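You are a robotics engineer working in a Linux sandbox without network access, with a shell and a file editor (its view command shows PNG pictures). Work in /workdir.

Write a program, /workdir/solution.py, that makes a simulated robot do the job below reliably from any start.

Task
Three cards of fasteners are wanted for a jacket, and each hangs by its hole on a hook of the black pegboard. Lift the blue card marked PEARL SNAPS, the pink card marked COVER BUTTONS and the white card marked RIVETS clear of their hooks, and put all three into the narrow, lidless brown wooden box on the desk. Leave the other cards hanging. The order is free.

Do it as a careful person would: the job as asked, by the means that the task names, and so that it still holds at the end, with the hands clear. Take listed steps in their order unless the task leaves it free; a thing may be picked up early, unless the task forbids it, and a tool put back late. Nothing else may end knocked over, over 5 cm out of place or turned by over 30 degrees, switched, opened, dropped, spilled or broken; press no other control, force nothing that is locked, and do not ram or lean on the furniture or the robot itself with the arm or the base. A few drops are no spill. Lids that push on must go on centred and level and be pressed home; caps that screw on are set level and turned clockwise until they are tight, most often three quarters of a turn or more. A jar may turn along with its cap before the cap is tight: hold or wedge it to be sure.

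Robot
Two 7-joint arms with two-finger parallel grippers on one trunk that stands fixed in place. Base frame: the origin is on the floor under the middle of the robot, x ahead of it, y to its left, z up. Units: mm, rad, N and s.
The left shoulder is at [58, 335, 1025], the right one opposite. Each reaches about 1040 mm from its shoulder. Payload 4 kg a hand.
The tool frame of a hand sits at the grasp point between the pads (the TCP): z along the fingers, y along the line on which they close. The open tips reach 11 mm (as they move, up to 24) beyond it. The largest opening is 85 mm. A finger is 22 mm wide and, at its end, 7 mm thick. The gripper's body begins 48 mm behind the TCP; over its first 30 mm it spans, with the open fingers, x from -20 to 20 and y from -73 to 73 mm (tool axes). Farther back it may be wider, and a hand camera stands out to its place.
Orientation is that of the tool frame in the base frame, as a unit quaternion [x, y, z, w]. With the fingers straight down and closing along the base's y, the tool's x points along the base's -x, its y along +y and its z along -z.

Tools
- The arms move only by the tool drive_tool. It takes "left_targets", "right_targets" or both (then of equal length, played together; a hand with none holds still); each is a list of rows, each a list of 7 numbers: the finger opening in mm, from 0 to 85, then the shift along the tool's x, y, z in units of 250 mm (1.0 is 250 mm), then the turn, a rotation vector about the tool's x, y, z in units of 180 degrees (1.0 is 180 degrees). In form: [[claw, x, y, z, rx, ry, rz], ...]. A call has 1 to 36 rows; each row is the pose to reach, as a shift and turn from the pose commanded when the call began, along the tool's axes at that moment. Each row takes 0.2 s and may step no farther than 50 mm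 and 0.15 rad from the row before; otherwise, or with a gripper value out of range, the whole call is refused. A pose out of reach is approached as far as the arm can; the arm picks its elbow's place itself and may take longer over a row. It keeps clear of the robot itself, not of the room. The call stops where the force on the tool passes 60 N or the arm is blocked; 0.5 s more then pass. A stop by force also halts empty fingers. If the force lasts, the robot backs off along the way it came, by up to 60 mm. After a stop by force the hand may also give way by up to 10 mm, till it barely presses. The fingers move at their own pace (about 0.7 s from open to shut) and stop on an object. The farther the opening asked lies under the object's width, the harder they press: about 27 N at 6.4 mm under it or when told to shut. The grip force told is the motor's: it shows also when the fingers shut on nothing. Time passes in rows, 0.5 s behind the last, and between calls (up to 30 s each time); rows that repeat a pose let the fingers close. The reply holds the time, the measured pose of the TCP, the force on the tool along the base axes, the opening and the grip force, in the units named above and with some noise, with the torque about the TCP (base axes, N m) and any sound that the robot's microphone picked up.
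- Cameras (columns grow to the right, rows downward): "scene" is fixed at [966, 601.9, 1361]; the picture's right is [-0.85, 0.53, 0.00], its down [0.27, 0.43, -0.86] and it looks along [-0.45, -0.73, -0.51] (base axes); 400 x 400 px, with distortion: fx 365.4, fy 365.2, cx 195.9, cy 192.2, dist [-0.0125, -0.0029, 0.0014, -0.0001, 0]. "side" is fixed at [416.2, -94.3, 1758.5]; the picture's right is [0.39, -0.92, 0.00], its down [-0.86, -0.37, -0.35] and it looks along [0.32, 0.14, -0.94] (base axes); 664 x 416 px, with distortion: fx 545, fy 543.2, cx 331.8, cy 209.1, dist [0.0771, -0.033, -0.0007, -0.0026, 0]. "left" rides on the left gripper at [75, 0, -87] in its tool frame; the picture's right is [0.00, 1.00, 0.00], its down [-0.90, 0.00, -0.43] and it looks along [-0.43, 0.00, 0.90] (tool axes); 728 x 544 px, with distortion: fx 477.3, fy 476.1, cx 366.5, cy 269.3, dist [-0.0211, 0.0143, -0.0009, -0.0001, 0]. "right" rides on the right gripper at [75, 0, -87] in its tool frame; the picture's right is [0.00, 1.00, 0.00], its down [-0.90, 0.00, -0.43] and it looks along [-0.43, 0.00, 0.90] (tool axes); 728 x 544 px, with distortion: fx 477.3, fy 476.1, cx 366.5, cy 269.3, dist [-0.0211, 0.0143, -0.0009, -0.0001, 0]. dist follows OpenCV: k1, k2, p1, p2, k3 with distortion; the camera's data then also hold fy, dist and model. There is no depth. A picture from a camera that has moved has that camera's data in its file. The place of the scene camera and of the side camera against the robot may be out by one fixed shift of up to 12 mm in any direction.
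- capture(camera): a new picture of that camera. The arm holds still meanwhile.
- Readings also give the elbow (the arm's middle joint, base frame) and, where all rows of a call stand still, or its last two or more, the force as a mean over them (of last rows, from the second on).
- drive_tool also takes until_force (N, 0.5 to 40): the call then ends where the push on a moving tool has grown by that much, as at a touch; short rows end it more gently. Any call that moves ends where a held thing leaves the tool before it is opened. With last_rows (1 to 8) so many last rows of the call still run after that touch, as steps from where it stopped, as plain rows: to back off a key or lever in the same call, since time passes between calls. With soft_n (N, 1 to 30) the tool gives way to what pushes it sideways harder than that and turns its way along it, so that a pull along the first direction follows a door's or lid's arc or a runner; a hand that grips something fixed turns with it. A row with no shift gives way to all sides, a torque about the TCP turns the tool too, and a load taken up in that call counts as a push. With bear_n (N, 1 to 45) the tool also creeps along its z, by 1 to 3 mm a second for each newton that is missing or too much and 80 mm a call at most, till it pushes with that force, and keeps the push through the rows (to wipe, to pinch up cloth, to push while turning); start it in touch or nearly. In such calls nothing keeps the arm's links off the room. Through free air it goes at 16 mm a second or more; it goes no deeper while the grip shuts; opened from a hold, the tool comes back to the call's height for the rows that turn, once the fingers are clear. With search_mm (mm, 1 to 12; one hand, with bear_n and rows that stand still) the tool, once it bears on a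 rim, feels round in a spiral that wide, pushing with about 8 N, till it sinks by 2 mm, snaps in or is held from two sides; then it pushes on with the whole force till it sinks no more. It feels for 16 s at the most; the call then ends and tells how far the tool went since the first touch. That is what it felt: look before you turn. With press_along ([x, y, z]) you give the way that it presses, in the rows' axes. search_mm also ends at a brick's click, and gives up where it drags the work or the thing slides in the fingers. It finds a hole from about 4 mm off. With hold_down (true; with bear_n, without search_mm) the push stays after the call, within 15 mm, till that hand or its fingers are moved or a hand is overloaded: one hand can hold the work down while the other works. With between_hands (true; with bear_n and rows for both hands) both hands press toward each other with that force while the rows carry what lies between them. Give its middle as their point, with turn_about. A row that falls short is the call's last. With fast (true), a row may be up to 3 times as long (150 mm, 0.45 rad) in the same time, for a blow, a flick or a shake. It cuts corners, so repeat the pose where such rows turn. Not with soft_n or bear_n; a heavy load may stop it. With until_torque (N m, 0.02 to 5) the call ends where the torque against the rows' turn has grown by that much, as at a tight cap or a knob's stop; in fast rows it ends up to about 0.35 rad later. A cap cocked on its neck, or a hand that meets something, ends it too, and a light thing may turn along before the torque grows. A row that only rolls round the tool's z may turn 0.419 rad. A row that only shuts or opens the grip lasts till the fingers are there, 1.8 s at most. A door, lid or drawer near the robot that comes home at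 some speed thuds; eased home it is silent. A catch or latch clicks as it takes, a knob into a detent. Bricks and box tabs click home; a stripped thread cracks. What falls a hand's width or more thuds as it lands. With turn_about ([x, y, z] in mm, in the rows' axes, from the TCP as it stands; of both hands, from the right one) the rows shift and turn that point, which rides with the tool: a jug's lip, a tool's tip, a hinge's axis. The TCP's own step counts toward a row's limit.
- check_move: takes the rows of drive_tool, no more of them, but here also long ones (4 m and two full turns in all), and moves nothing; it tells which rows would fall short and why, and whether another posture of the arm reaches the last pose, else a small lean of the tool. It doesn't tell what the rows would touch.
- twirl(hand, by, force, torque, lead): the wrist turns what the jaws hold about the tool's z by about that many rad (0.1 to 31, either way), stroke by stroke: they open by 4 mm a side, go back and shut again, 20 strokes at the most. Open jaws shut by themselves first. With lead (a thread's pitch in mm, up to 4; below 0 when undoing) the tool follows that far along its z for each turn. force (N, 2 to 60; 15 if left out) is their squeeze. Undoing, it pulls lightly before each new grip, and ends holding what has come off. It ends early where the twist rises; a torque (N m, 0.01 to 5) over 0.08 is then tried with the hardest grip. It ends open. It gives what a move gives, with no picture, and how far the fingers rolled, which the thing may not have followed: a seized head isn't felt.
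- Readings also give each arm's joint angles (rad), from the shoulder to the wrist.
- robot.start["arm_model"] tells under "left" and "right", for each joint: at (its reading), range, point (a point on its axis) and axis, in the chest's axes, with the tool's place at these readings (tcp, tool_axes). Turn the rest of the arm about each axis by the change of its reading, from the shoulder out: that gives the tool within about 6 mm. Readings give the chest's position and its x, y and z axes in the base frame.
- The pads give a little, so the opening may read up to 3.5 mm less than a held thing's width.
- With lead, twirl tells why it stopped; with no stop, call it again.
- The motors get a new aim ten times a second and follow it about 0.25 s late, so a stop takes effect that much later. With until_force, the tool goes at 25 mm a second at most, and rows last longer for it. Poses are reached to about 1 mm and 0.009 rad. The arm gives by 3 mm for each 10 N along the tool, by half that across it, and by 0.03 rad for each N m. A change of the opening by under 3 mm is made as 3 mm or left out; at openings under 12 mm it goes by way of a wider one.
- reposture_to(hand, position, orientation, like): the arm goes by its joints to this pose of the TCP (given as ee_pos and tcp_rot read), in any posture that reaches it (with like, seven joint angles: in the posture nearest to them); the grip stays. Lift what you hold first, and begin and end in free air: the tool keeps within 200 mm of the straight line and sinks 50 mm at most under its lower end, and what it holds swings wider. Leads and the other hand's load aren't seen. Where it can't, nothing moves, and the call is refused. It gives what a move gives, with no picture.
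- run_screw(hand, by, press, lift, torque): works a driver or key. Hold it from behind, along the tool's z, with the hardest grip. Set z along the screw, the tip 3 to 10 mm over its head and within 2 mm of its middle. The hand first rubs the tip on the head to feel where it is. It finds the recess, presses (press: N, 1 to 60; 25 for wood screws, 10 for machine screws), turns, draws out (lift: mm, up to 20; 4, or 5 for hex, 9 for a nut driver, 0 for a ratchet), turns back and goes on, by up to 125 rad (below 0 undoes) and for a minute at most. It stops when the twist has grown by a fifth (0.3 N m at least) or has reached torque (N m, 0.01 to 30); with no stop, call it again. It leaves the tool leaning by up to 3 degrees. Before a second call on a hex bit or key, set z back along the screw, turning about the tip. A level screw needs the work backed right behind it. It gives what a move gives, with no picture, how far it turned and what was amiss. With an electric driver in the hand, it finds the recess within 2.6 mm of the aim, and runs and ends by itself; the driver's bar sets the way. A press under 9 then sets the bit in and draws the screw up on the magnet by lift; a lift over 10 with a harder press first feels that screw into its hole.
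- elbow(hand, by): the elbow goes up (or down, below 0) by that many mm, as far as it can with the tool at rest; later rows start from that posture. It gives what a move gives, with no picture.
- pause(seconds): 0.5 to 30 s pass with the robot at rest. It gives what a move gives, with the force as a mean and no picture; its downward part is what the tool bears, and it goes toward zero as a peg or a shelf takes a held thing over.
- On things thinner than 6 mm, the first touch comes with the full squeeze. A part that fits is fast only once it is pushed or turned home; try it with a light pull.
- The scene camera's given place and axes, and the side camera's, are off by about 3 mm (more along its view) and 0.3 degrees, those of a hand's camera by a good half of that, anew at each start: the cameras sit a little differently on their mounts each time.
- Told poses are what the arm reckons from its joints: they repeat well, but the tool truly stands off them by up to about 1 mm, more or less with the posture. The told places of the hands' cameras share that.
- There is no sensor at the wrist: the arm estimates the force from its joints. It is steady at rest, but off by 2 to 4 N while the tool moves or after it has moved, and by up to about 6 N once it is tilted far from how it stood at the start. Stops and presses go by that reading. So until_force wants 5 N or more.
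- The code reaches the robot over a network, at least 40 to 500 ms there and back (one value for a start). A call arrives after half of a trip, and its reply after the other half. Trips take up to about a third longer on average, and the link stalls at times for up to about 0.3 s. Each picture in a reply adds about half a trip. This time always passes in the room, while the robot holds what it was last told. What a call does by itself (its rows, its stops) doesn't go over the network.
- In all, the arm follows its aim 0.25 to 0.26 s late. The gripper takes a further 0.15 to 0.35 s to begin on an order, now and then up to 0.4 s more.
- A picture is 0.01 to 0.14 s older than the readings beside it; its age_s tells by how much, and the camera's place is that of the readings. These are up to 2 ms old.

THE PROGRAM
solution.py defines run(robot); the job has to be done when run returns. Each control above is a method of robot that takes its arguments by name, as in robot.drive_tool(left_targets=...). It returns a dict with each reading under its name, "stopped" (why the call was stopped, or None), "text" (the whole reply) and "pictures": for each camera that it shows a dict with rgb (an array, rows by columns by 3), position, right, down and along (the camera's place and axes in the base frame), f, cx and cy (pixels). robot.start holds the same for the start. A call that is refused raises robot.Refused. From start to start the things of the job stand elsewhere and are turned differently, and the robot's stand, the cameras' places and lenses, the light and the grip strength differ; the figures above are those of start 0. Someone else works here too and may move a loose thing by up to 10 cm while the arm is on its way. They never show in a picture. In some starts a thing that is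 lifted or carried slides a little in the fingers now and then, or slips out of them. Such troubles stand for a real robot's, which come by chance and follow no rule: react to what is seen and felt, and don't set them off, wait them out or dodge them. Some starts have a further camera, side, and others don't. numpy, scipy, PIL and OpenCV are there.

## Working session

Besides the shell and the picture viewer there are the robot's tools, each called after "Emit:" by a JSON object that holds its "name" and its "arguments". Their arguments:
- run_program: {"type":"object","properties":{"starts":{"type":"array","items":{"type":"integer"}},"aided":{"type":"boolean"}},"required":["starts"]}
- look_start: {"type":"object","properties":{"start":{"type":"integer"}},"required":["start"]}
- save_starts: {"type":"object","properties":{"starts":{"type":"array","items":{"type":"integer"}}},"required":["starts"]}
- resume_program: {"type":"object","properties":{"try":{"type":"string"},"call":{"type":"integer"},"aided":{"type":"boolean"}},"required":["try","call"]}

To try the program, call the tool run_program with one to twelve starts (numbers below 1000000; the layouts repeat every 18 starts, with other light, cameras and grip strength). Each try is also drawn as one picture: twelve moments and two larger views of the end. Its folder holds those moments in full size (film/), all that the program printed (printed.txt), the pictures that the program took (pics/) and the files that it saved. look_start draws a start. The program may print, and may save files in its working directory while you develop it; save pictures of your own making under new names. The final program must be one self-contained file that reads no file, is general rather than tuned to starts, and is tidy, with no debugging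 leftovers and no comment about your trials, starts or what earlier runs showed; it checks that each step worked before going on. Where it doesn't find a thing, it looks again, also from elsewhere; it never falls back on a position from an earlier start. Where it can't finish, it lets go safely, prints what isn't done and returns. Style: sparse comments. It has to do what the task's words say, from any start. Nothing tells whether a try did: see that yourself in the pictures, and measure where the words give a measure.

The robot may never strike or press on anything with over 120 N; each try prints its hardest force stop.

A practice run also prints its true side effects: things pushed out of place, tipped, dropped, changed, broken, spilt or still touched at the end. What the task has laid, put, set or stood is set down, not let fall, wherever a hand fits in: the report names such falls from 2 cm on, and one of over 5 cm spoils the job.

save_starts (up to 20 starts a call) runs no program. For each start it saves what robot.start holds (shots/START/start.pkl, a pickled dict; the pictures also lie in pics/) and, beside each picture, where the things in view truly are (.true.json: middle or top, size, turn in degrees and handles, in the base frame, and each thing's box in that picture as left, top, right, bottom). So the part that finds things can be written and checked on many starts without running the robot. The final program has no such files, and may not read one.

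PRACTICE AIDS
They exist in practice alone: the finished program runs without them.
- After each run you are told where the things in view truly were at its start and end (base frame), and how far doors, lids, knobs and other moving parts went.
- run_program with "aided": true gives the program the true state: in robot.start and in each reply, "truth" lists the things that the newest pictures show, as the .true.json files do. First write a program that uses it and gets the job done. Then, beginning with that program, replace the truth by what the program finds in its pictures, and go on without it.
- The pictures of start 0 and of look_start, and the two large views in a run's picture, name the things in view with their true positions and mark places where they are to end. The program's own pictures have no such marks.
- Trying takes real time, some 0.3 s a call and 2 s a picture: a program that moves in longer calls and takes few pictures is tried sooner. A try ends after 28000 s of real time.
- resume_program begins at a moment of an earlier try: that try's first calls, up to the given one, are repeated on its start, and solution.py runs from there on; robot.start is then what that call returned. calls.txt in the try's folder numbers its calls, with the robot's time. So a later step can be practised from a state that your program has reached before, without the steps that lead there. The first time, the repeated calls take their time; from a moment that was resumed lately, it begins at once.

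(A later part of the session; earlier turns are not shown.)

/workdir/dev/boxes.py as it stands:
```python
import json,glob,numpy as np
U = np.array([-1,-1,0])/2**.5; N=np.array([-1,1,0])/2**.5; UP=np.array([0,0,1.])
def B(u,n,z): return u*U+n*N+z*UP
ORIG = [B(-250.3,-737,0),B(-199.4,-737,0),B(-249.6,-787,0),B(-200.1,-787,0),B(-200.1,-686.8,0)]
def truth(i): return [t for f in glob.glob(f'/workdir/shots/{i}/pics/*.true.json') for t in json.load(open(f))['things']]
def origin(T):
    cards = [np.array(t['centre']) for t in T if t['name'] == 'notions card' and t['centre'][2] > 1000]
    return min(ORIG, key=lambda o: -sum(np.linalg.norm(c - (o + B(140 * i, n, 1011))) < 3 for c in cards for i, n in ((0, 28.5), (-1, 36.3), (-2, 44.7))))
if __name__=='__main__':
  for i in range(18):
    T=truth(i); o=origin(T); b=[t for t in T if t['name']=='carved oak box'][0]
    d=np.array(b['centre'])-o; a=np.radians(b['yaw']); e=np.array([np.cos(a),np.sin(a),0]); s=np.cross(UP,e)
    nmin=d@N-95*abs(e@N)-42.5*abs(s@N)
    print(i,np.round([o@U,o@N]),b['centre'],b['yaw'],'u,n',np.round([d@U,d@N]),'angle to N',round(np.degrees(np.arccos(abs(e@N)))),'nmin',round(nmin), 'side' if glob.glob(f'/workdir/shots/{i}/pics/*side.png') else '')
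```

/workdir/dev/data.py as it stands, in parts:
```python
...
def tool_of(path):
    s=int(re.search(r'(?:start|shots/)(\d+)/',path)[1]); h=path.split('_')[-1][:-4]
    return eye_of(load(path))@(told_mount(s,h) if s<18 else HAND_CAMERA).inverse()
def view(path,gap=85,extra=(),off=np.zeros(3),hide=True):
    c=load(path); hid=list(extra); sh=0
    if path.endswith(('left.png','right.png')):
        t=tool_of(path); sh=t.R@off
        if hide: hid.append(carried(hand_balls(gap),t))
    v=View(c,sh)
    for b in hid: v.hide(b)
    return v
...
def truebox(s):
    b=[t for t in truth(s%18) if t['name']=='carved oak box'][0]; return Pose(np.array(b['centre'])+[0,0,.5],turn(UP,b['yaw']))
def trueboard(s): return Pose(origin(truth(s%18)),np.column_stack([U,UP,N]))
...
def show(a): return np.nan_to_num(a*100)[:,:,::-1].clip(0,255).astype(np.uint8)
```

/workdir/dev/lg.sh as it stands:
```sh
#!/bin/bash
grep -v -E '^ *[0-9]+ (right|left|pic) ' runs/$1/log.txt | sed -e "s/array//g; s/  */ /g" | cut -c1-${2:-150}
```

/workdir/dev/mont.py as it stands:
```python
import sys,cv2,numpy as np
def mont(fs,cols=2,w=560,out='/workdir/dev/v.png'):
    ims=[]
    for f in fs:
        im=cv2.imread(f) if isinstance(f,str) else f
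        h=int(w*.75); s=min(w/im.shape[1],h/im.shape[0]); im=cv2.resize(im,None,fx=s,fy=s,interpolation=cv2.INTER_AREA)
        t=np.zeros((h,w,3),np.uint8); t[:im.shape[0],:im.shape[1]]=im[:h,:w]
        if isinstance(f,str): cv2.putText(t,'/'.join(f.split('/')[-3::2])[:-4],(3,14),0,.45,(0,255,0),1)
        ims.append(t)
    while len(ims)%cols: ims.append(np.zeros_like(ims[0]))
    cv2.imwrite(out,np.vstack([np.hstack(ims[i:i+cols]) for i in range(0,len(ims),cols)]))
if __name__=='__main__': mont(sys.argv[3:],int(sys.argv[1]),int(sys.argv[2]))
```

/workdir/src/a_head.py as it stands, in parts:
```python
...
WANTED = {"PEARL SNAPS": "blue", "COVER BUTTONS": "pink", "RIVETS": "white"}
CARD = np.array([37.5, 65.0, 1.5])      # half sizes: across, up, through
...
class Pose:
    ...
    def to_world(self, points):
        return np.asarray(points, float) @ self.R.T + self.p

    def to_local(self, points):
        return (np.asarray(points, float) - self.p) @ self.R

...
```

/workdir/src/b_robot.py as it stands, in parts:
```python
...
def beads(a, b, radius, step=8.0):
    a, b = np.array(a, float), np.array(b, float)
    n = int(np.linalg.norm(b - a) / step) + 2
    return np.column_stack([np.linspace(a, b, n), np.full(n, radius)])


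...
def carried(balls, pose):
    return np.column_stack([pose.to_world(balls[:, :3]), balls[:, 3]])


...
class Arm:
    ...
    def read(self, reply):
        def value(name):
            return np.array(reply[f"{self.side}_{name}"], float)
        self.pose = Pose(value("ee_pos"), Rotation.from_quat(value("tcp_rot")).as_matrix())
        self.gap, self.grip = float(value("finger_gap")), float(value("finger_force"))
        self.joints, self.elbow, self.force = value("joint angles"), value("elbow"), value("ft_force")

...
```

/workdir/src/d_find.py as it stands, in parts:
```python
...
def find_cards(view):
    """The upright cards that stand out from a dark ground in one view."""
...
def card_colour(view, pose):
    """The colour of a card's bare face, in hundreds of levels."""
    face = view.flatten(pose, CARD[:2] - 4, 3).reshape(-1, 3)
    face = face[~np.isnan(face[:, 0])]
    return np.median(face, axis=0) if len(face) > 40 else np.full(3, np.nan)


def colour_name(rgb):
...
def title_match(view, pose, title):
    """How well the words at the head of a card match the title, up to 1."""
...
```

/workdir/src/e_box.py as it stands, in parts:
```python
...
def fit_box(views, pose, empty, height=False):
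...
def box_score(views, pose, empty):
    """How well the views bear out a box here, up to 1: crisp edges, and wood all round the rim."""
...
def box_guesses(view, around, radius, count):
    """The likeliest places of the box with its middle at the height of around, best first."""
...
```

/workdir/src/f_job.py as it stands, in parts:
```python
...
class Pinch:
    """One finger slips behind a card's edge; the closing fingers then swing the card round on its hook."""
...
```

```bash
cd /workdir && ls runs | tail -20; cat runs/014_start26/log.txt | cut -c1-220
```

```text
010_start28
010_start31
010_start35
011_start18
011_start25
012_start19
012_start22
012_start25
012_start27
012_start28
012_start31
013_start25
014_start19
014_start20
014_start22
014_start26
014_start27
014_start28
014_start31
014_start35
   0 left 1.7 [ 431.1  157.8 1189.6] off 0.6 0.000 [-0.16  0.37 -0.99  1.09  0.32  1.82  2.43] sw 0.49 [-0.6  1.1 -0.1] 85.3 0.2 
   1 left 5.8 [ 562.3  309.2 1192.5] off 0.7 0.005 [-1.06  0.56 -0.79  1.51 -0.92  1.32  1.84] sw 0.46 [-2.2  2.9  1.7] 85.3 0.0 
   1 pic ['left'] ['stopped', 'text', 'taken', 'truth', 'pictures']
   3 survey 4 [None, 'RIVETS', 'COVER BUTTONS'] [ 859.09 -178.88 1059.87] [-0.71  0.71  0.  ]
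   3 right 9.9 [ 233.7 -491.7 1078. ] off 0.9 0.007 [-0.7  -0.18  0.04  1.92  0.01  1.4  -2.4 ] sw 0.03 [-0.4 -0.4  0.2] 85.3 0.1 
   4 box guess [652.79   2.77 793.5 ] 0.67
   4 right 15.4 [ 463.2 -167.1 1048.3] off 1.5 0.004 [ 0.01  0.02 -0.32  1.95 -0.12  0.71 -0.65] sw 0.03 [-0.8  0.1 -0.3] 85.3 0.1 
   4 right 17.4 [ 540.4  -59.8 1038.1] off 1.0 0.006 [ 0.17  0.24 -0.41  1.83  0.26  0.46 -0.22] sw 0.14 [-1.4  0.  -2.3] 85.3 0.1 
   4 left 18.1 [ 554.9  316.7 1186.3] off 0.8 0.008 [-1.02  0.57 -0.77  1.41 -0.81  1.41  1.78] sw 0.46 [-2.1  2.1  1.3] 85.3 0.0 
   4 pic ['left'] 
   4 pic ['right'] 
   4 box True [654.9    4.11 793.5 ] 0.74 ('err', array([ 1.37, -1.83,  0.  ]))
   4 right 19.4 [ 540.2  -59.8 1038.2] off 1.0 0.005 [ 0.17  0.24 -0.41  1.84  0.26  0.45 -0.22] sw 0.14 [ 0.1  1.4 -2.3] 85.3 0.1 
   5 right 24.2 [ 520.1 -189.6 1064.1] off 0.9 0.006 [ 0.76  0.43 -0.24  2.03  1.42  1.37  0.72] sw 0.12 [ 0.6  1.6 -3.4] 85.3 0.1 
   5 pic ['right'] 
   7 face PEARL SNAPS 3 ['RIVETS', 'COVER BUTTONS', 'PEARL SNAPS']
   7 right 27.4 [ 483.2 -256.2 1061.7] off 0.9 0.004 [ 0.72  0.3  -0.24  2.26  1.45  1.32  0.61] sw 0.10 [1.4 3.1 0.7] 85.3 0.0 
   7 pic ['right'] 
   9 face PEARL SNAPS 3 ['COVER BUTTONS', 'PEARL SNAPS', None]
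   9 right 31.6 [ 525.  -334.8 1055.5] off 0.6 0.006 [ 0.12 -0.   -0.13  2.37  1.99  0.43  0.85] sw 0.02 [-0.8  2.3 -0.6] 85.3 0.1 
   9 pic ['right'] 
  10 card [ 641.36 -361.04 1011.43] [ 0.   -0.87  0.  ] [-0.   0.  25.5] [-0.71  0.71  0.  ] ('err', array([ 1.19,  0.43, -0.28]))
  10 pinch 52 [-10.36 -10.15  -9.19  -8.38  -3.85   0.64   5.1    5.5    5.5    5.5 ]
  10 right 33.7 [ 558.5 -268.9 1003.4] off 0.9 0.002 [ 0.28  0.27 -0.24  2.31  1.94  0.73  0.67] sw 0.09 [-0.4 -0.6 -0.9] 85.3 0.1 
  10 right 35.3 [ 590.9 -343.3  992.6] off 0.8 0.005 [ 0.03  0.3  -0.19  2.3   2.32  0.6   0.51] sw 0.08 [-1.2  0.6 -1. ] 85.3 0.2 
  10 right 37.2 [ 621.4 -347.5  992.1] off 1.7 0.006 [-0.17  0.34 -0.27  2.25  2.67  0.5   0.39] sw 0.11 [-1.5 -0.4  0.3] 85.3 0.0 
  10 right 41.6 [ 602.6 -352.9 1000.4] off 0.3 0.007 [-0.3   0.29 -0.34  2.29  2.84  0.46  0.3 ] sw 0.12 [-0.2  0.4 -2.3] 8.8 0.1 
  10 right 42.9 [ 600.6 -352.5 1000.3] off 2.2 0.008 [-0.32  0.29 -0.35  2.3   2.86  0.46  0.29] sw 0.13 [-3.6 -0.8 -1.9] 3.1 33.2 
  10 right 45.7 [ 574.  -324.2 1003.8] off 1.1 0.007 [-0.19  0.23 -0.33  2.37  2.69  0.5   0.36] sw 0.10 [ 0.  -1.4 -2.5] 2.7 33.8 
  10 right 46.8 [ 554.3 -262.5 1003.4] off 0.8 0.005 [ 0.06  0.22 -0.33  2.38  2.32  0.6   0.54] sw 0.10 [ 0.  -1.  -1.8] 2.7 34.0 
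  10 right 49.7 [ 647.2   -2.9 1027.4] off 1.3 0.005 [ 0.53  0.57 -0.38  1.69  1.61  0.82  1.17] sw 0.23 [ 0.4 -0.8 -1.1] 2.7 33.5 
  10 pic ['left'] 
  11 held [-30.98  -0.    28.33] [-0.    0.   -3.44] ('true', array([-32.04,   0.86,  29.25]))
  11 unmoved? 0.69 0.84
  11 laying Laying(way=1, side=1, lean_deg=20, tilt_deg=0, along=0) 34.64
  11 right 56.2 [649.9  -5.8 961.9] off 1.3 0.003 [ 0.68  0.76 -0.24  1.33  1.09  1.04 -1.18] sw 0.19 [0.4 0.  0.4] 2.7 33.0 
  11 right 58.7 [651.1  -7.5 930.7] off 1.3 0.005 [ 0.77  0.88 -0.06  1.11  0.82  1.16 -2.31] sw 0.08 [ 0.7  1.  -0.2] 2.7 33.8 
  11 pic ['left'] 
  11 held None None ('true', array([-34.56,   1.16,  31.89]))
  11 unmoved? 0.87 0.84
  12 right 63.8 [659.6  -3.2 848.4] off 2.7 0.004 [ 0.78  0.99 -0.02  1.15  0.84  1.04 -2.41] sw 0.04 [-1.9  0.2  1.5] 2.7 33.6 stopped in row 20 (right hand): the force on the tool changed by as much as was asked; the c
  12 stopped in row 20 (right hand): the force on the tool changed by as much as was asked; the commanded pose now lies on the row's line, as far along as the tool got
  12 right 65.3 [659.6  -3.1 848.3] off 0.1 0.007 [ 0.78  1.   -0.02  1.14  0.84  1.04 -2.4 ] sw 0.05 [-0.4 -0.6  1.4] 12.0 0.0 
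  12 right 67.6 [648.9  -9.4 881.4] off 0.4 0.008 [ 0.79  0.93 -0.02  1.18  0.83  1.07 -2.38] sw 0.05 [ 1.1  1.1 -0.4] 12.0 0.1 
  12 right 69.0 [641.7 -13.5 964.6] off 0.2 0.003 [ 0.78  0.81 -0.04  1.13  0.78  1.19 -2.25] sw 0.06 [-1.3  0.4 -1.5] 12.0 0.0 
  12 right 70.7 [642.  -13.1 964.7] off 0.6 0.003 [ 0.78  0.81 -0.04  1.13  0.78  1.19 -2.25] sw 0.06 [-0.3  1.   0.4] 84.8 0.1 
  12 right 73.9 [ 542.7  -57.4 1039.6] off 1.6 0.005 [-0.1   0.31 -0.78  1.82  0.57  0.51 -0.5 ] sw 0.28 [-1.2 -0.7  0.7] 84.8 0.1 
  12 pic ['left'] 
  12 pic ['right'] 
  12 box True [655.1    3.76 793.5 ] 0.94 ('err', array([ 0.97, -1.83,  0.  ]))
  12 inside PEARL SNAPS [1.59 0.57] [0.91 1.17]
  12 right 75.0 [ 543.2  -57.5 1039.2] off 1.4 0.004 [-0.1   0.31 -0.78  1.82  0.57  0.51 -0.5 ] sw 0.28 [-1.5 -0.3  0.2] 84.8 0.2 
  12 right 79.8 [ 579.2 -151.8 1064.4] off 1.8 0.003 [ 0.56  0.58 -0.48  1.8   1.52  1.5   0.82] sw 0.29 [-1.2  3.4 -1.7] 84.8 0.1 
  12 pic ['right'] 
  13 face COVER BUTTONS 2 ['RIVETS', 'COVER BUTTONS']
  13 right 81.9 [ 618.2 -226.3 1057. ] off 2.2 0.008 [-0.03  0.34 -0.67  2.02  1.69  0.82  1.09] sw 0.26 [-1.7  0.6 -3. ] 84.8 0.1 
  13 right 82.6 [ 619.2 -230.1 1056.9] off 1.8 0.008 [-0.04  0.34 -0.66  2.02  1.68  0.8   1.11] sw 0.25 [ 0.1  0.8 -0.3] 84.8 0.0 
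  13 pic ['right'] 
  13 card [ 735.64 -255.44 1012.26] [ 0.   -1.09  0.  ] [-0.27  0.   38.  ] [-0.71  0.7   0.  ] ('err', array([ 0.57,  1.26, -0.06]))
  13 pinch 44 [0.09 2.06 4.27 5.5  5.5  5.5  5.5  5.5  5.5  5.5 ]
  14 right 84.4 [ 647.2 -167.8 1003.9] off 0.6 0.008 [ 0.06  0.52 -0.65  1.99  1.89  0.85  0.97] sw 0.34 [-0.3  1.7 -0.2] 84.8 0.1 
  14 right 85.9 [ 679.6 -242.8  993.8] off 1.3 0.010 [-0.13  0.53 -0.6   2.    2.08  0.69  0.93] sw 0.32 [-1.4  2.4 -0.5] 84.8 0.0 
  14 right 87.9 [ 719.1 -242.8  994. ] off 1.6 0.008 [-0.23  0.58 -0.61  1.92  2.25  0.52  0.96] sw 0.35 [ 1.   0.4 -2.1] 84.8 0.1 
  14 right 92.2 [ 700.9 -257.4 1000.6] off 1.1 0.001 [-0.34  0.55 -0.67  1.98  2.37  0.47  0.91] sw 0.37 [-0.3  0.9 -2.2] 9.7 0.0 
  14 right 93.4 [ 700.8 -258.4 1000.9] off 1.9 0.006 [-0.36  0.55 -0.68  1.98  2.39  0.46  0.9 ] sw 0.37 [-3.   0.3 -3.1] 3.1 33.6 
  14 right 95.7 [ 677.9 -234.  1004. ] off 1.0 0.008 [-0.3   0.51 -0.69  2.03  2.33  0.51  0.89] sw 0.35 [ 2.3  0.2 -1.8] 2.7 33.3 
  14 right 96.9 [ 657.3 -172.5 1004.4] off 1.3 0.004 [-0.12  0.5  -0.69  2.04  2.15  0.64  0.94] sw 0.35 [ 0.4 -0.2 -1.8] 2.7 33.4 
  14 right 98.4 [ 647.6   -4.4 1027.9] off 1.3 0.010 [ 0.34  0.64 -0.69  1.69  1.7   0.97  1.21] sw 0.43 [ 0.1 -2.4 -1.1] 2.7 33.7 
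  14 pic ['left'] 
  14 held [-25.98   0.    22.83] [ 0.   -0.    2.86] ('true', array([-27.55,   1.01,  24.43]))
  14 unmoved? 0.95 0.96
  14 laying Laying(way=-1, side=1, lean_deg=20, tilt_deg=0, along=0) 39.96
  15 right 102.5 [642.8  10.6 924.4] off 1.5 0.009 [-0.17  1.15 -1.23  1.11  0.59  1.04  1.49] sw 1.10 [-1.  -0.2  1.5] 2.7 33.9 
  15 pic ['left'] 
  15 held [-21.48  -0.    23.83] [0.   0.   1.72] ('true', array([-25.97,  -0.06,  26.06]))
  15 unmoved? 0.97 0.96
  15 right 107.2 [651.9  17.2 870.8] off 31.3 0.032 [-0.13  1.16 -1.09  1.16  0.56  0.9   1.54] sw 0.99 [-2.4 -0.4 -0.6] 2.7 34.0 stopped in row 16 (right hand): the arm was blocked (upper arm on something outside); the 
  15 stopped in row 16 (right hand): the arm was blocked (upper arm on something outside); the commanded pose is now the measured one
  15 right 108.8 [646.2   7.7 923.2] off 0.9 0.005 [-0.14  1.1  -1.13  1.12  0.51  1.    1.52] sw 0.99 [-2.9  0.1 -2.7] 2.7 33.8 
  15 right 112.0 [ 543.4  -59.9 1039.3] off 1.0 0.002 [ 0.14  0.25 -0.46  1.83  0.29  0.46 -0.26] sw 0.15 [-2.2 -1.4 -1.8] 2.7 33.5 
  15 pic ['left'] 
  15 pic ['right'] 
  15 box True [589.96  75.33 793.5 ] 0.38 ('err', array([ 95.53,  18.8 , -75.01]))
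  16 right 113.8 [ 538.6  -62.6 1159.3] off 0.9 0.006 [ 0.08  0.18 -0.52  1.48  0.15  0.91 -0.12] sw 0.15 [0.4 0.4 0.2] 2.7 33.9 
  16 pic ['left'] 
  16 pic ['right'] 
  16 box False [ 794.41 -126.68  793.5 ] 0.38 ('err', array([-181.64,  -57.26,  -75.26]))
  16 right 116.8 [ 407.  -177.9 1159. ] off 1.1 0.005 [-0.08 -0.27 -0.32  1.87 -0.21  0.95  0.23] sw -0.17 [-1.7 -0.5  0.5] 2.7 33.5 
  16 left 117.9 [ 538.4  300.7 1194.9] off 1.0 0.006 [-0.89  0.77 -0.81  1.19 -0.73  1.67  1.79] sw 0.61 [-1.5  3.   2.8] 85.3 0.1 
  16 pic ['left'] 
  16 pic ['right'] 
  17 box False [654.68   5.24 793.5 ] 0.89 ('err', array([ 2.47, -2.21, -0.02]))
  17 right 121.0 [ 543.2  -59.2 1039.9] off 1.7 0.003 [ 0.12  0.26 -0.48  1.83  0.32  0.46 -0.28] sw 0.16 [-1.7  0.7  0. ] 2.7 33.4 
  17 left 122.2 [ 555.5  317.3 1186.3] off 0.9 0.004 [-1.02  0.56 -0.76  1.41 -0.8   1.41  1.77] sw 0.46 [-0.5  1.5  0.9] 85.3 0.1 
  17 pic ['left'] 
  17 pic ['right'] 
  17 box True [585.    80.05 793.5 ] 0.37 ('err', array([102.1 ,  20.73, -75.42]))
  17 right 125.2 [ 647.4   38.4 1159.1] off 0.9 0.006 [ 0.31  0.56 -0.52  0.96  0.38  1.09 -0.2 ] sw 0.36 [-0.2  0.  -0.6] 2.7 34.0 
  17 left 126.5 [ 569.6  331.9 1184.5] off 1.1 0.004 [-1.14  0.31 -0.74  1.69 -1.    1.1   1.75] sw 0.27 [0.  3.5 1.1] 85.3 0.0 
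  18 pic ['left'] 
  18 pic ['right'] 
  18 box False [798.11 284.45 793.5 ] 0.43 ('err', array([ 172.56, -266.03,  -75.26]))
  18 bring trouble the wooden box was not found
  18 right 132.1 [ 647.9   -3.5 1028.4] off 0.2 0.003 [ 0.53  0.56 -0.37  1.7   1.61  0.81  1.18] sw 0.23 [-1.8  0.5 -2.5] 2.7 33.8 
  18 pic ['left'] 
  18 held [-23.98  -0.    32.83] [ 0.   -0.    8.02] ('true', array([-24.89,   0.13,  32.91]))
  18 unmoved? 0.96 0.96
  19 laying Laying(way=-1, side=1, lean_deg=20, tilt_deg=0, along=0) 39.61
  19 right 135.8 [641.3   9.7 930. ] off 0.9 0.009 [-0.06  0.95 -0.93  1.18  0.44  0.93  1.47] sw 0.77 [-3.4  0.1  0.1] 2.7 33.4 
  19 pic ['left'] 
  19 held None None ('true', array([-25.79,  -0.69,  33.37]))
  19 unmoved? 0.95 0.96
  19 right 140.2 [651.1  14.5 847.6] off 0.5 0.005 [-0.03  1.06 -0.87  1.23  0.49  0.78  1.48] sw 0.76 [-3.1  0.3  3.3] 2.7 33.5 
  19 right 141.7 [650.8  13.9 847. ] off 1.0 0.003 [-0.03  1.06 -0.86  1.22  0.49  0.79  1.48] sw 0.76 [-1.5 -1.3  1.3] 12.0 0.0 
  19 right 144.0 [640.5   8.2 880.2] off 0.7 0.003 [-0.05  1.   -0.89  1.25  0.47  0.82  1.47] sw 0.75 [-1.9 -0.7 -0.5] 12.0 0.0 
  19 right 145.5 [632.9   4.2 963.3] off 0.6 0.004 [-0.07  0.9  -0.96  1.17  0.43  0.99  1.46] sw 0.77 [-2.2 -0.4 -0.7] 12.0 0.0 
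  19 right 148.0 [633.1   5.1 963.8] off 0.5 0.003 [-0.07  0.9  -0.96  1.17  0.43  0.99  1.46] sw 0.77 [-1.8 -1.2 -0.9] 85.3 0.1 
  19 right 151.2 [ 542.6  -59.2 1039.6] off 0.8 0.005 [ 0.22  0.24 -0.36  1.83  0.24  0.45 -0.21] sw 0.12 [-1.2 -0.8 -0.6] 85.3 0.1 
  19 left 152.6 [ 555.5  316.2 1186.9] off 0.2 0.006 [-1.02  0.56 -0.76  1.42 -0.81  1.41  1.78] sw 0.46 [-0.4  3.2  1.9] 85.3 0.1 
  19 pic ['left'] 
  19 pic ['right'] 
  20 box True [655.23   4.53 793.5 ] 0.97 ('err', array([ 1.57, -2.33,  0.  ]))
  20 inside COVER BUTTONS [0.91 1.17] [1.41 0.95]
  20 right 153.7 [ 542.8  -59.5 1039.3] off 0.6 0.004 [ 0.22  0.24 -0.36  1.83  0.24  0.45 -0.21] sw 0.12 [-1.2 -1.  -1.1] 85.3 0.0 
  20 right 158.4 [ 671.   -48.3 1064.8] off 0.3 0.005 [ 0.84  0.79 -0.07  1.29  1.35  1.33  1.12] sw 0.08 [-0.9  1.2 -2.1] 85.3 0.1 
  20 pic ['right'] 
  20 face RIVETS 2 [None, 'RIVETS']
  21 right 160.9 [ 711.3 -124.3 1056.7] off 0.6 0.004 [ 0.47  0.53 -0.18  1.61  1.42  0.75  1.32] sw 0.12 [-0.6  1.  -1.5] 85.3 0.0 
  21 pic ['right'] 
  21 card [ 828.11 -149.9  1012.59] [ 0.   -2.05  0.  ] [-0.46  0.   44.  ] [-0.72  0.7   0.  ] ('err', array([0.55, 0.59, 0.7 ]))
  21 pinch 40 [4.21 5.5  5.5  5.5  5.5  5.5  5.5  5.5  5.5  5.5 ]
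  21 right 162.6 [ 735.5  -64.8 1004.9] off 0.5 0.003 [ 0.49  0.64 -0.16  1.6   1.64  0.6   1.2 ] sw 0.12 [-1.4  0.1  0.1] 85.3 0.1 
  21 right 164.2 [ 768.1 -139.3  994.3] off 0.8 0.002 [ 0.34  0.64 -0.12  1.64  1.82  0.45  1.09] sw 0.10 [-1.5 -0.1 -1.1] 85.3 0.0 
  21 right 166.1 [ 807.5 -135.2  994. ] off 0.7 0.003 [ 0.25  0.69 -0.14  1.54  1.93  0.27  1.14] sw 0.11 [-2.5 -0.9 -2.9] 85.3 0.0 
  21 right 170.5 [ 794.1 -153.9 1001. ] off 0.6 0.001 [ 0.12  0.65 -0.24  1.61  2.12  0.25  1.05] sw 0.17 [-0.7  0.6 -2.2] 10.1 0.1 
  21 right 171.6 [ 794.2 -154.8 1001. ] off 1.3 0.004 [ 0.12  0.65 -0.25  1.61  2.13  0.25  1.04] sw 0.18 [-1.  -2.3 -1.2] 3.1 33.4 
  21 right 173.8 [ 773.7 -134.9 1004.5] off 0.9 0.001 [ 0.17  0.62 -0.24  1.66  2.09  0.29  1.04] sw 0.17 [-1.7  1.4 -1.4] 2.7 33.9 
  21 right 175.1 [ 753.8  -72.8 1004.5] off 0.6 0.003 [ 0.33  0.63 -0.2   1.64  1.91  0.37  1.13] sw 0.14 [-0.4  0.3 -1.1] 2.7 33.2 
  21 right 176.6 [ 648.4   -3.  1029. ] off 0.6 0.005 [ 0.62  0.55 -0.24  1.71  1.58  0.73  1.17] sw 0.15 [-0.2 -1.7 -2.8] 2.7 33.3 
  21 pic ['left'] 
  22 held [-23.98   0.    24.83] [-0.   -0.    5.73] ('true', array([-25.65,   0.46,  25.96]))
  22 unmoved? 0.87 0.89
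  22 laying Laying(way=-1, side=1, lean_deg=20, tilt_deg=0, along=0) 46.87
  22 right 180.5 [644.3  10.6 924.8] off 0.8 0.005 [-0.09  1.01 -0.95  1.13  0.33  0.95  1.61] sw 0.81 [-0.5  0.1 -2. ] 2.7 33.4 
  22 pic ['left'] 
  22 held [-21.48   0.    26.83] [ 0.   -0.    2.29] ('true', array([-26.57,  -1.  ,  28.88]))
  22 unmoved? 0.86 0.91
  22 right 185.0 [653.8  13.6 850.5] off 5.1 0.006 [-0.06  1.1  -0.88  1.18  0.38  0.81  1.61] sw 0.78 [-0.3  1.1  0.2] 2.7 33.7 stopped in row 18 (right hand): the force on the tool changed by as much as was asked; the 
  22 stopped in row 18 (right hand): the force on the tool changed by as much as was asked; the commanded pose now lies on the row's line, as far along as the tool got
  22 right 186.5 [653.8  13.6 850.4] off 0.1 0.002 [-0.06  1.1  -0.88  1.18  0.39  0.81  1.61] sw 0.78 [-0.8  1.1 -0.5] 12.0 0.1 
  22 right 188.8 [643.4   7.1 883.8] off 0.6 0.002 [-0.09  1.03 -0.9   1.21  0.36  0.84  1.59] sw 0.78 [-1.4 -0.6 -1. ] 12.0 0.1 
  22 right 190.2 [636.    3.  966.7] off 0.2 0.002 [-0.09  0.93 -0.94  1.14  0.31  1.    1.58] sw 0.77 [-0.5 -1.6  0.9] 12.0 0.1 
  22 right 191.7 [635.8   3.4 967.4] off 0.7 0.006 [-0.09  0.93 -0.94  1.13  0.31  1.01  1.57] sw 0.77 [-1.6 -2.3  1.1] 85.3 0.0 
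  23 right 195.0 [ 543.3  -57.4 1040. ] off 1.5 0.009 [ 0.28  0.24 -0.29  1.82  0.18  0.46 -0.16] sw 0.10 [ 0.1 -0.3 -1.1] 85.3 0.0 
  23 pic ['left'] 
  23 pic ['right'] 
  23 box True [655.48   4.1  793.5 ] 0.96 ('err', array([ 1.07, -2.33,  0.  ]))
  23 inside RIVETS [1.41 0.95] [1.11 0.88]
```

```bash
cd /workdir && ls runs/014_start26 runs/014_start26/pics | head -80; head -c 1500 runs/014_start26/calls.txt; for r in runs/014_start*; do echo $r $(grep -o 'right .* sw [-0-9.]*' $r/log.txt | awk '{print $NF}' | sort -g | sed -n '1p;$p' | tr '\n' ' '); done
```

```text
runs/014_start26:
calls.txt
film
film.png
log.txt
pics
printed.txt
solution.py

runs/014_start26/pics:
000_left.json
000_left.png
000_right.json
000_right.png
000_scene.json
000_scene.png
000_side.json
000_side.png
004_left.json
004_left.png
010_left.json
010_left.png
011_right.json
011_right.png
015_right.json
015_right.png
017_right.json
017_right.png
020_right.json
020_right.png
032_left.json
032_left.png
036_left.json
036_left.png
045_left.json
045_left.png
046_right.json
046_right.png
051_right.json
051_right.png
054_right.json
054_right.png
066_left.json
066_left.png
068_left.json
068_left.png
073_left.json
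073_left.png
074_right.json
074_right.png
077_left.json
077_left.png
078_right.json
078_right.png
081_left.json
081_left.png
082_right.json
082_right.png
086_left.json
086_left.png
087_right.json
087_right.png
090_left.json
090_left.png
091_right.json
091_right.png
094_left.json
094_left.png
096_left.json
096_left.png
106_left.json
106_left.png
107_right.json
107_right.png
111_right.json
111_right.png
113_right.json
113_right.png
123_left.json
123_left.png
1 1.7 s drive_tool
2 5.8 s drive_tool
3 5.9 s capture
4 9.9 s drive_tool
5 15.4 s drive_tool
6 17.4 s drive_tool
7 18.1 s drive_tool
8 18.2 s capture
9 18.3 s capture
10 19.4 s drive_tool
11 24.2 s drive_tool
12 24.2 s capture
13 27.4 s drive_tool
14 27.5 s capture
15 31.6 s drive_tool
16 31.7 s capture
17 33.7 s drive_tool
18 35.3 s drive_tool
19 37.2 s drive_tool
20 41.6 s drive_tool
21 42.9 s drive_tool
22 45.7 s drive_tool
23 46.8 s drive_tool
24 49.7 s drive_tool
25 49.8 s capture
26 56.2 s drive_tool
27 58.7 s drive_tool
28 58.8 s capture
29 63.8 s drive_tool
30 65.3 s drive_tool
31 67.6 s drive_tool
32 69.0 s drive_tool
33 70.7 s drive_tool
34 73.9 s drive_tool
35 73.9 s capture
36 74.0 s capture
37 75.0 s drive_tool
38 79.8 s drive_tool
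39 79.8 s capture
40 81.9 s drive_tool
41 82.6 s drive_tool
42 82.7 s capture
43 84.4 s drive_tool
44 85.9 s drive_tool
45 87.9 s drive_tool
46 92.2 s drive_tool
47 93.4 s drive_tool
48 95.7 s drive_tool
49 96.9 s drive_tool
50 98.4 s drive_tool
51 98.5 s capture
52 102.5 s drive_tool
53 102.5 s capture
54 107.2 s drive_tool
55 108.8 s drive_tool
56 112.0 s drive_tool
57 112.1 s capture
58 112.2 s capture
59 113.8 s drive_tool
60 113.9 s capture
61 114.0 s capture
62 116.8 s drive_tool
63 117.9 s drive_tool
64 118.0 s capture
65 118.1 s capture
66 121.0 s drive_tool
67 122.2 s drive_tool
68 122.2 s capture
69 122.3 s capture
70 125.2 s drive_tool
71 126.5 s drive_tool
72 126.6 s capture
73 126.7 s capture
74 132.1 s drive_tool
75 132.2runs/014_start19 -0.02 0.66
runs/014_start20 0.02 0.67
runs/014_start22 -0.08 0.66
runs/014_start26 -0.17 1.10
runs/014_start27 0.02 0.88
runs/014_start28 0.02 0.37
runs/014_start31 -0.18 0.85
runs/014_start35 -0.42 0.22
```

```bash
cd /workdir && python3 dev/sum.py 014; dev/lg.sh 014_start35 170
```

```text
014_start19 guess 0.61 box [0.73, 0.86, 0.88, 0.88] boxerr [1.25 4.99 0.82] n0 [29.0, 36.5, 45.0] th [50, 46, 40] faces 3 noheld 1 heldrot 3.44 unm 0.97 tint [0.87, 0.56, 0.32] F 8 off 6.1 [] []
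014_start20 guess 0.6 box [0.85, 0.96, 0.94, 0.97] boxerr [2.42 4.5  0.59] n0 [29.0, 36.5, 46.0] th [52, 46, 38] faces 4 noheld 2 heldrot 2.87 unm 0.96 tint [0.81, 0.48, 0.3] F 7 off 2.6 [] []
014_start22 guess 0.73 box [0.79, 0.9, 0.93, 0.9] boxerr [0.94 6.11 0.44] n0 [29.0, 36.5, 44.5] th [52, 46, 40] faces 4 noheld 0 heldrot 2.86 unm 0.98 tint [0.88, 0.51, 0.27] F 5 off 1.9 [] []
014_start26 guess 0.67 box [0.74, 0.94, 0.38, 0.37, 0.97, 0.96] boxerr [102.1   20.73  75.42] n0 [25.5, 38.0, 44.0] th [52, 44, 40] faces 4 noheld 2 heldrot 8.02 unm 0.84 tint [0.91, 0.55, 0.31] F 5 off 31.3 ['stopped in row 20 (right ', 'stopped in row 16 (right ', 'stopped in row 18 (right '] ['bring trouble the wooden box was not found']
014_start27 guess 0.64 box [0.68, 0.96, 0.94, 0.9] boxerr [5.34 1.13 0.29] n0 [27.0, 35.5, 44.0] th [52, 46, 40] faces 3 noheld 0 heldrot 6.3 unm 0.97 tint [0.94, 0.53, 0.29] F 4 off 1.8 [] []
014_start28 guess 0.77 box [0.9, 0.97, 0.96, 1.0] boxerr [1.29 2.08 0.58] n0 [26.5, 36.0, 45.0] th [52, 46, 40] faces 4 noheld 0 heldrot 3.44 unm 0.98 tint [0.83, 0.46, 0.29] F 5 off 2.4 [] []
014_start31 guess 0.63 box [0.76, 0.85, 0.76, 0.81] boxerr [0.78 7.53 1.11] n0 [27.0, 34.5, 44.5] th [52, 46, 40] faces 4 noheld 0 heldrot 2.86 unm 0.99 tint [0.83, 0.49, 0.27] F 4 off 1.7 [] []
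014_start35 guess 0.75 box [0.75, 0.9, 0.93, 0.9] boxerr [2.04 8.38 0.41] n0 [30.5, 36.5, 47.0] th [50, 46, 38] faces 6 noheld 2 heldrot 3.44 unm 0.98 tint [0.92, 0.53, 0.3] F 6 off 6.7 ['stopped in row 20 (right '] []
 5 survey 4 [None, 'RIVETS', 'COVER BUTTONS'] [ 822.81 -140.92 1060.6 ] [-0.71 0.7 0. ]
 6 box guess [720.96 -32.51 793.5 ] 0.75
 6 box True [724.66 -32.32 793.5 ] 0.75 ('err', ([ 1.87, -2.54, -0.33]))
 9 face PEARL SNAPS 3 ['RIVETS', 'COVER BUTTONS', 'PEARL SNAPS']
 11 face PEARL SNAPS 3 ['COVER BUTTONS', None]
 14 face PEARL SNAPS 2 ['COVER BUTTONS', 'PEARL SNAPS']
 15 card [ 606.46 -324.09 1011.33] [ 0. -0.48 0. ] [ 0.32 0. 30.5 ] [-0.7 0.71 0. ] ('err', ([0.44, 0.33, 0.32]))
 15 pinch 50 [-2.65 -1.97 -0.69 1.01 2.98 4.8 5.5 5.5 5.5 5.5 ]
 16 held None None ('true', ([-29.6 , 0.83, 25.79]))
 16 unmoved? 0.98 0.99
 16 laying Laying(way=1, side=1, lean_deg=20, tilt_deg=0, along=0) 34.34
 17 unmoved? 0.95 0.98
 17 stopped in row 20 (right hand): the force on the tool changed by as much as was asked; the commanded pose now lies on the row's line, as far along as the tool got
 17 box True [724.86 -32.56 793.5 ] 0.9 ('err', ([ 1.94, -1.72, -0.41]))
 17 inside PEARL SNAPS [1.66 0.54] [0.94 1.11]
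 18 face COVER BUTTONS 2 ['RIVETS', None]
 19 face COVER BUTTONS 3 [None, 'RIVETS', 'COVER BUTTONS']
 20 card [ 700.23 -220.16 1012.1 ] [0. 0.45 0. ] [ 0.12 0. 36.5 ] [-0.7 0.71 0. ] ('err', ([-0.05, 1.1 , -0.27]))
 20 pinch 46 [-0.73 1.06 3.14 5.2 5.5 5.5 5.5 5.5 5.5 5.5 ]
 20 held None None ('true', ([-28.93, 0.83, 24.55]))
 20 unmoved? 0.98 0.98
 21 laying Laying(way=1, side=1, lean_deg=20, tilt_deg=0, along=0) 41.35
 21 unmoved? 0.96 0.98
 22 box True [715.46 -36.25 793.5 ] 0.93 ('err', ([2.04, 8.38, 0. ]))
 22 inside COVER BUTTONS [0.94 1.11] [1.44 0.92]
 23 face RIVETS 2 [None, 'RIVETS']
 24 card [ 792.65 -115.21 1012.97] [0. 0.79 0. ] [ 0. 0. 47.] [-0.7 0.71 0. ] ('err', ([1.12, 0.97, 0.8 ]))
 24 pinch 38 [5.5 5.5 5.5 5.5 5.5 5.5 5.5 5.5 5.5 5.5]
 25 held [-25.98 0. 24.83] [-0. -0. 3.44] ('true', ([-28.08, 0.52, 23.4 ]))
 25 unmoved? 0.99 0.99
 25 laying Laying(way=1, side=1, lean_deg=20, tilt_deg=0, along=0) 48.3
 26 unmoved? 0.99 0.98
 26 box True [724.96 -32.52 793.5 ] 0.9 ('err', ([ 1.94, -1.82, -0.41]))
 26 inside RIVETS [1.44 0.92] [1.15 0.85]
```

```bash
cd /workdir && ls runs/014_start35/pics/*right.png runs/014_start31/pics/*right.png | tr '\n' ' '; python3 dev/mont.py 3 520 runs/014_start26/pics/{074,078,082,087}_right.png $(ls runs/014_start35/pics/*right.png | sed -n '4p;8p')
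```

```text
runs/014_start31/pics/000_right.png runs/014_start31/pics/010_right.png runs/014_start31/pics/014_right.png runs/014_start31/pics/016_right.png runs/014_start31/pics/019_right.png runs/014_start31/pics/045_right.png runs/014_start31/pics/049_right.png runs/014_start31/pics/051_right.png runs/014_start31/pics/076_right.png runs/014_start31/pics/080_right.png runs/014_start31/pics/082_right.png runs/014_start31/pics/105_right.png runs/014_start35/pics/000_right.png runs/014_start35/pics/011_right.png runs/014_start35/pics/015_right.png runs/014_start35/pics/017_right.png runs/014_start35/pics/020_right.png runs/014_start35/pics/022_right.png runs/014_start35/pics/049_right.png runs/014_start35/pics/053_right.png runs/014_start35/pics/055_right.png runs/014_start35/pics/058_right.png runs/014_start35/pics/083_right.png runs/014_start35/pics/087_right.png runs/014_start35/pics/089_right.png runs/014_start35/pics/113_right.png 
```

View /workdir/dev/v.png

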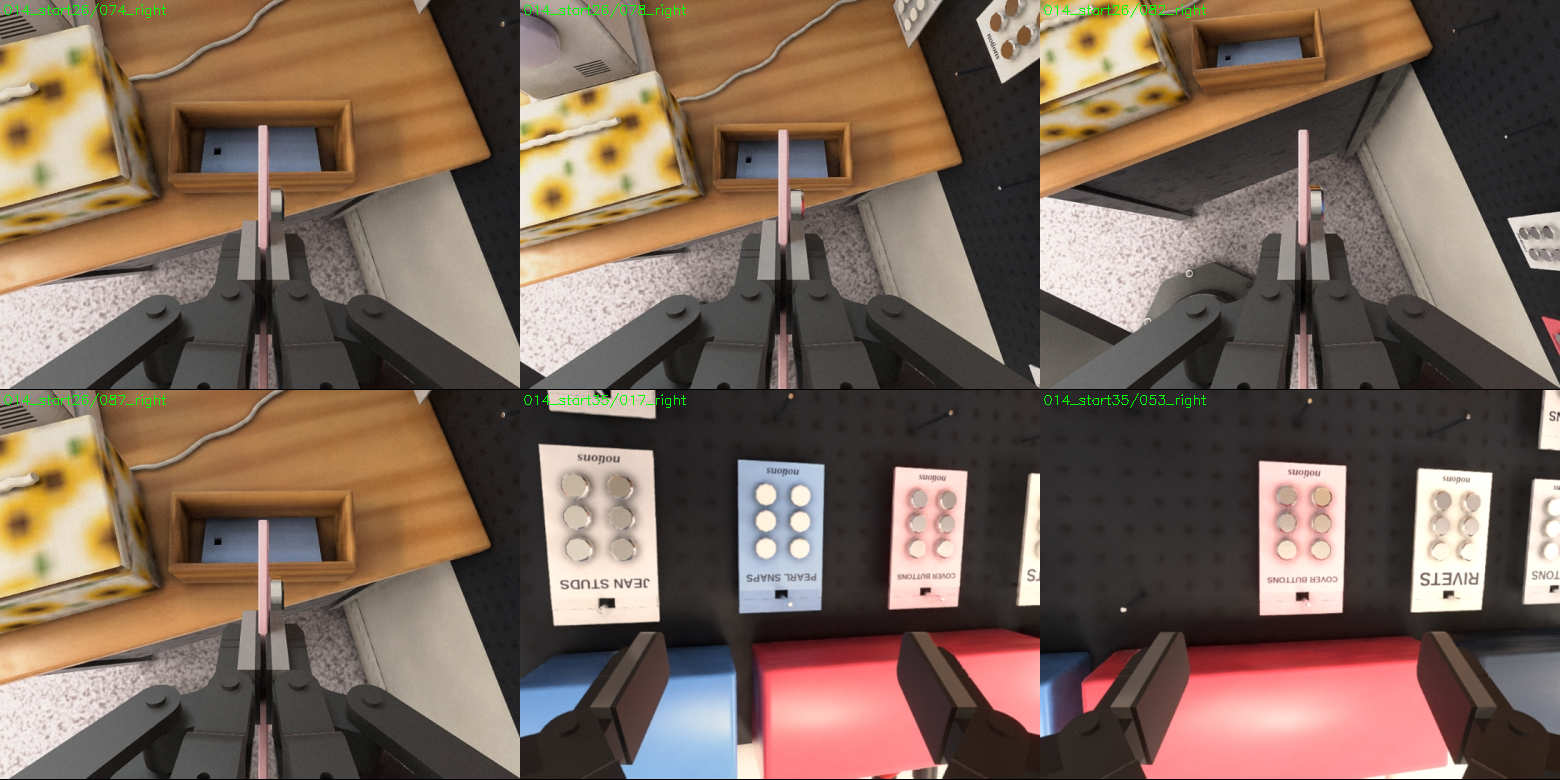

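```bash
cd /workdir && cat dev/tools.py | head -30; cat > dev/t1.py <<'E'
exec(open('/workdir/dev/data.py').read())
for n in ('015','017','020','022','053','055','087'):
    f=f'/workdir/runs/014_start35/pics/{n}_right.png'
    v=view(f); cs=find_cards(v)
    print(n)
    for c in cs:
        col=card_colour(v,c); print('  ',trueboard(35).to_local(c.p),np.round(col*100),colour_name(col),[round(float(title_match(v,c,t)),2) for t in WANTED])
held=Pose(np.array([-21.5,0,23.8]),np.eye(3))
ims=[]
for n in ('074','078','082'):
    f=f'/workdir/runs/014_start26/pics/{n}_right.png'
    v=view(f,gap=2.7); ims.append(show(v.image))
cv2.imwrite('/workdir/dev/v.png',np.hstack(ims))
E
python3 dev/t1.py
```

```text
import json, numpy as np, cv2
U = np.array([-1,-1,0])/2**.5; N=np.array([-1,1,0])/2**.5
def load(path):
    c=json.load(open(path.replace('.png','.json')))
    c={k:(np.array(v) if isinstance(v,list) else v) for k,v in c.items()}
    c['rgb']=cv2.imread(path)[:,:,::-1].copy(); return c
def K(c): return np.array([[c['f'],0,c['cx']],[0,c['fy'],c['cy']],[0,0,1.]])
def ray(c,px):
    x,y=cv2.undistortPoints(np.array([[px]],float),K(c),c['dist'])[0,0]
    d=c['along']+x*c['right']+y*c['down']; return d/np.linalg.norm(d)
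def tri(obs):
    A=np.zeros((3,3));b=np.zeros(3)
    for c,px in obs:
        d=ray(c,px);M=np.eye(3)-np.outer(d,d);A+=M;b+=M@c['position']
    p=np.linalg.solve(A,b)
    e=[np.linalg.norm(np.cross(p-c['position'],ray(c,px))) for c,px in obs]
    return p,np.round(e,1)
def unz(p): return np.round([p@U,p@N,p[2]],1)
def onplane(c,px,n,d):
    r=ray(c,px); return c['position']+r*(d-c['position']@n)/(r@n)
def crop(path,x0,y0,w,h,k=5,gamma=1):
    im=cv2.imread(path)[y0:y0+h,x0:x0+w]
    im=(255*(im/255.)**gamma).astype(np.uint8)
    im=cv2.resize(im,None,fx=k,fy=k,interpolation=cv2.INTER_CUBIC)
    for x in range((x0+19)//20*20,x0+w,20):
        X=int((x-x0+.5)*k);cv2.line(im,(X,0),(X,8),(0,255,0),1);cv2.putText(im,str(x),(X-12,20),0,.4,(0,255,0),1)
    for y in range((y0+19)//20*20,y0+h,20):
        Y=int((y-y0+.5)*k);cv2.line(im,(0,Y),(8,Y),(0,255,0),1);cv2.putText(im,str(y),(10,Y+4),0,.4,(0,255,0),1)
    return im
015
   [-280.5 1014.6   41.5] [246. 227. 205.] white [0.2, 0.24, 0.89]
   [-140.5 1013.6   34.2] [251. 192. 183.] pink [0.24, 0.74, 0.18]
   [  -0.3 1012.4   27.4] [157. 170. 194.] blue [0.79, 0.11, 0.12]
017
   [-140.3 1013.6   34.2] [254. 210. 202.] pink [0.19, 0.73, 0.15]
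   [  -0.6 1012.4   26.1] [176. 189. 212.] white [0.82, 0.15, 0.14]
   [ 139.3 1012.8   43. ] [227. 209. 193.] white [0.27, 0.2, 0.17]
020
   [-140.6 1013.4   34. ] [254. 207. 197.] pink [0.21, 0.74, 0.21]
   [  -1.  1012.3   26.3] [169. 183. 207.] blue [0.79, 0.14, 0.1]
022
   [  -2.1 1012.2   25.9] [172. 185. 206.] white [0.82, 0.14, 0.13]
053
   [-280.9 1014.3   41.7] [254. 251. 231.] white [0.21, 0.24, 0.88]
   [-140.4 1013.    34.4] [254. 216. 206.] white [0.24, 0.78, 0.17]
055
   [-419.1 1014.    26.2] [229. 212. 201.] white [0.26, 0.21, 0.15]
   [-280.6 1014.1   41.8] [242. 221. 200.] white [0.18, 0.24, 0.89]
   [-140.5 1013.    34.8] [235. 180. 174.] pink [0.2, 0.78, 0.15]
087
   [-420.2 1013.7   26.2] [226. 209. 197.] white [0.22, 0.2, 0.15]
   [-280.1 1014.1   43.7] [230. 210. 189.] white [0.2, 0.24, 0.88]
```

View /workdir/dev/v.png

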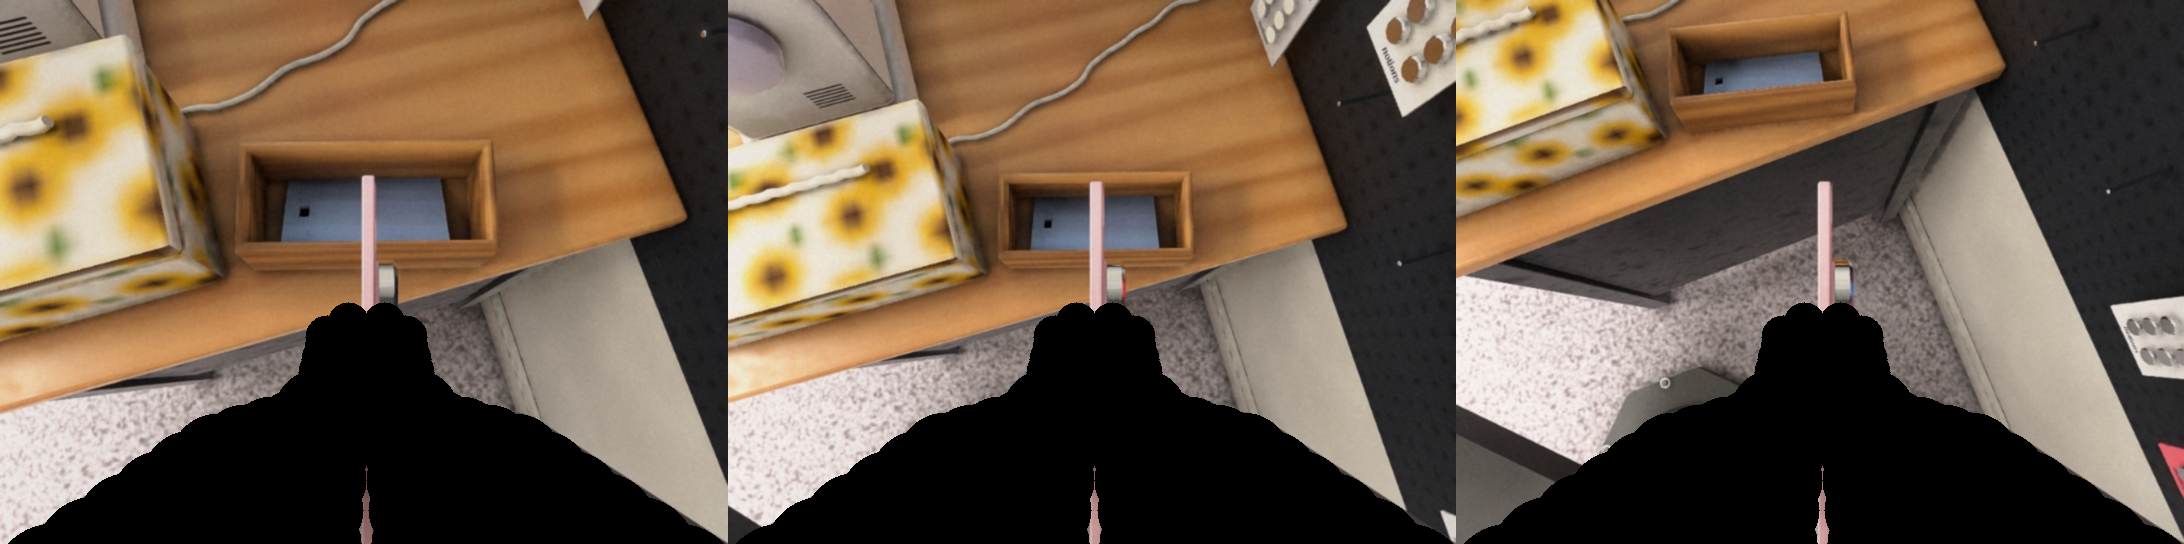

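```bash
cd /workdir && cat > dev/t2.py <<'E'
exec(open('/workdir/dev/data.py').read())
held=Pose(np.array([-21.5,0,23.8]),None)
# held axes: card y (up) ~ -tool x rotated by pitch
exec(open('/workdir/src/f_job.py').read().split('# ---------------------------------------------------------------- laying')[0])
bd=trueboard(26); pin=Pinch(bd,Pose(bd.to_world([-140,1011,36]),bd.R),46); held.R=pin.held.R
balls = np.vstack([beads([x, -CARD[1], 0], [x, CARD[1], 0], 7) for x in np.linspace(-CARD[0], CARD[0], 9)])
tb=truebox(26); ims=[]
for n in ('074','078','087'):
    f=f'/workdir/runs/014_start26/pics/{n}_right.png'
    v=view(f,gap=2.7,extra=[carried(balls,tool_of(f)@held)]); ims.append(show(v.image))
    for g in box_guesses(v,tb.p,130,4): 
        p=fit_box([v],g,False); print(n,tb.to_local(g.p),tb.to_local(p.p),box_score([v],p,False))
    print('true',box_score([v],fit_box([v],tb,False),False))
cv2.imwrite('/workdir/dev/v.png',np.hstack(ims))
E
python3 dev/t2.py
```

```text
074 [101.5  -1.7   0. ] [94.2 17.8  0. ] 0.3660287081339713
074 [117.3   3.3   0. ] [94.2 17.8  0. ] 0.36602870813397126
074 [19.7 19.4  0. ] [37.1 -2.3  0. ] 0.6209150326797387
074 [124.2 -31.7   0. ] [128.4 -32.4   0. ] 0.43142361111111116
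true 0.8333333333333334
078 [101.9  13.    0. ] [96.6 16.7  0. ] 0.32814445828144456
078 [109.6  -9.6   0. ] [119.9  -4.5   0. ] 0.3125
078 [102.4 -14.1   0. ] [104.4 -12.9   0. ] 0.30833333333333335
078 [119.8  -7.2   0. ] [119.3 -23.1   0. ] 0.42222222222222217
true 0.8541666666666666
087 [112.4   1.5   0. ] [92.9 17.7  0. ] 0.3333333333333333
087 [101.5  -1.7   0. ] [100.6  19.3   0. ] 0.36909467344249947
087 [119.9   4.2   0. ] [100.7  19.5   0. ] 0.3564213564213564
087 [19.7 19.4  0. ] [ 4.8 -2.3  0. ] 0.7708333333333334
true 0.8958333333333334
```

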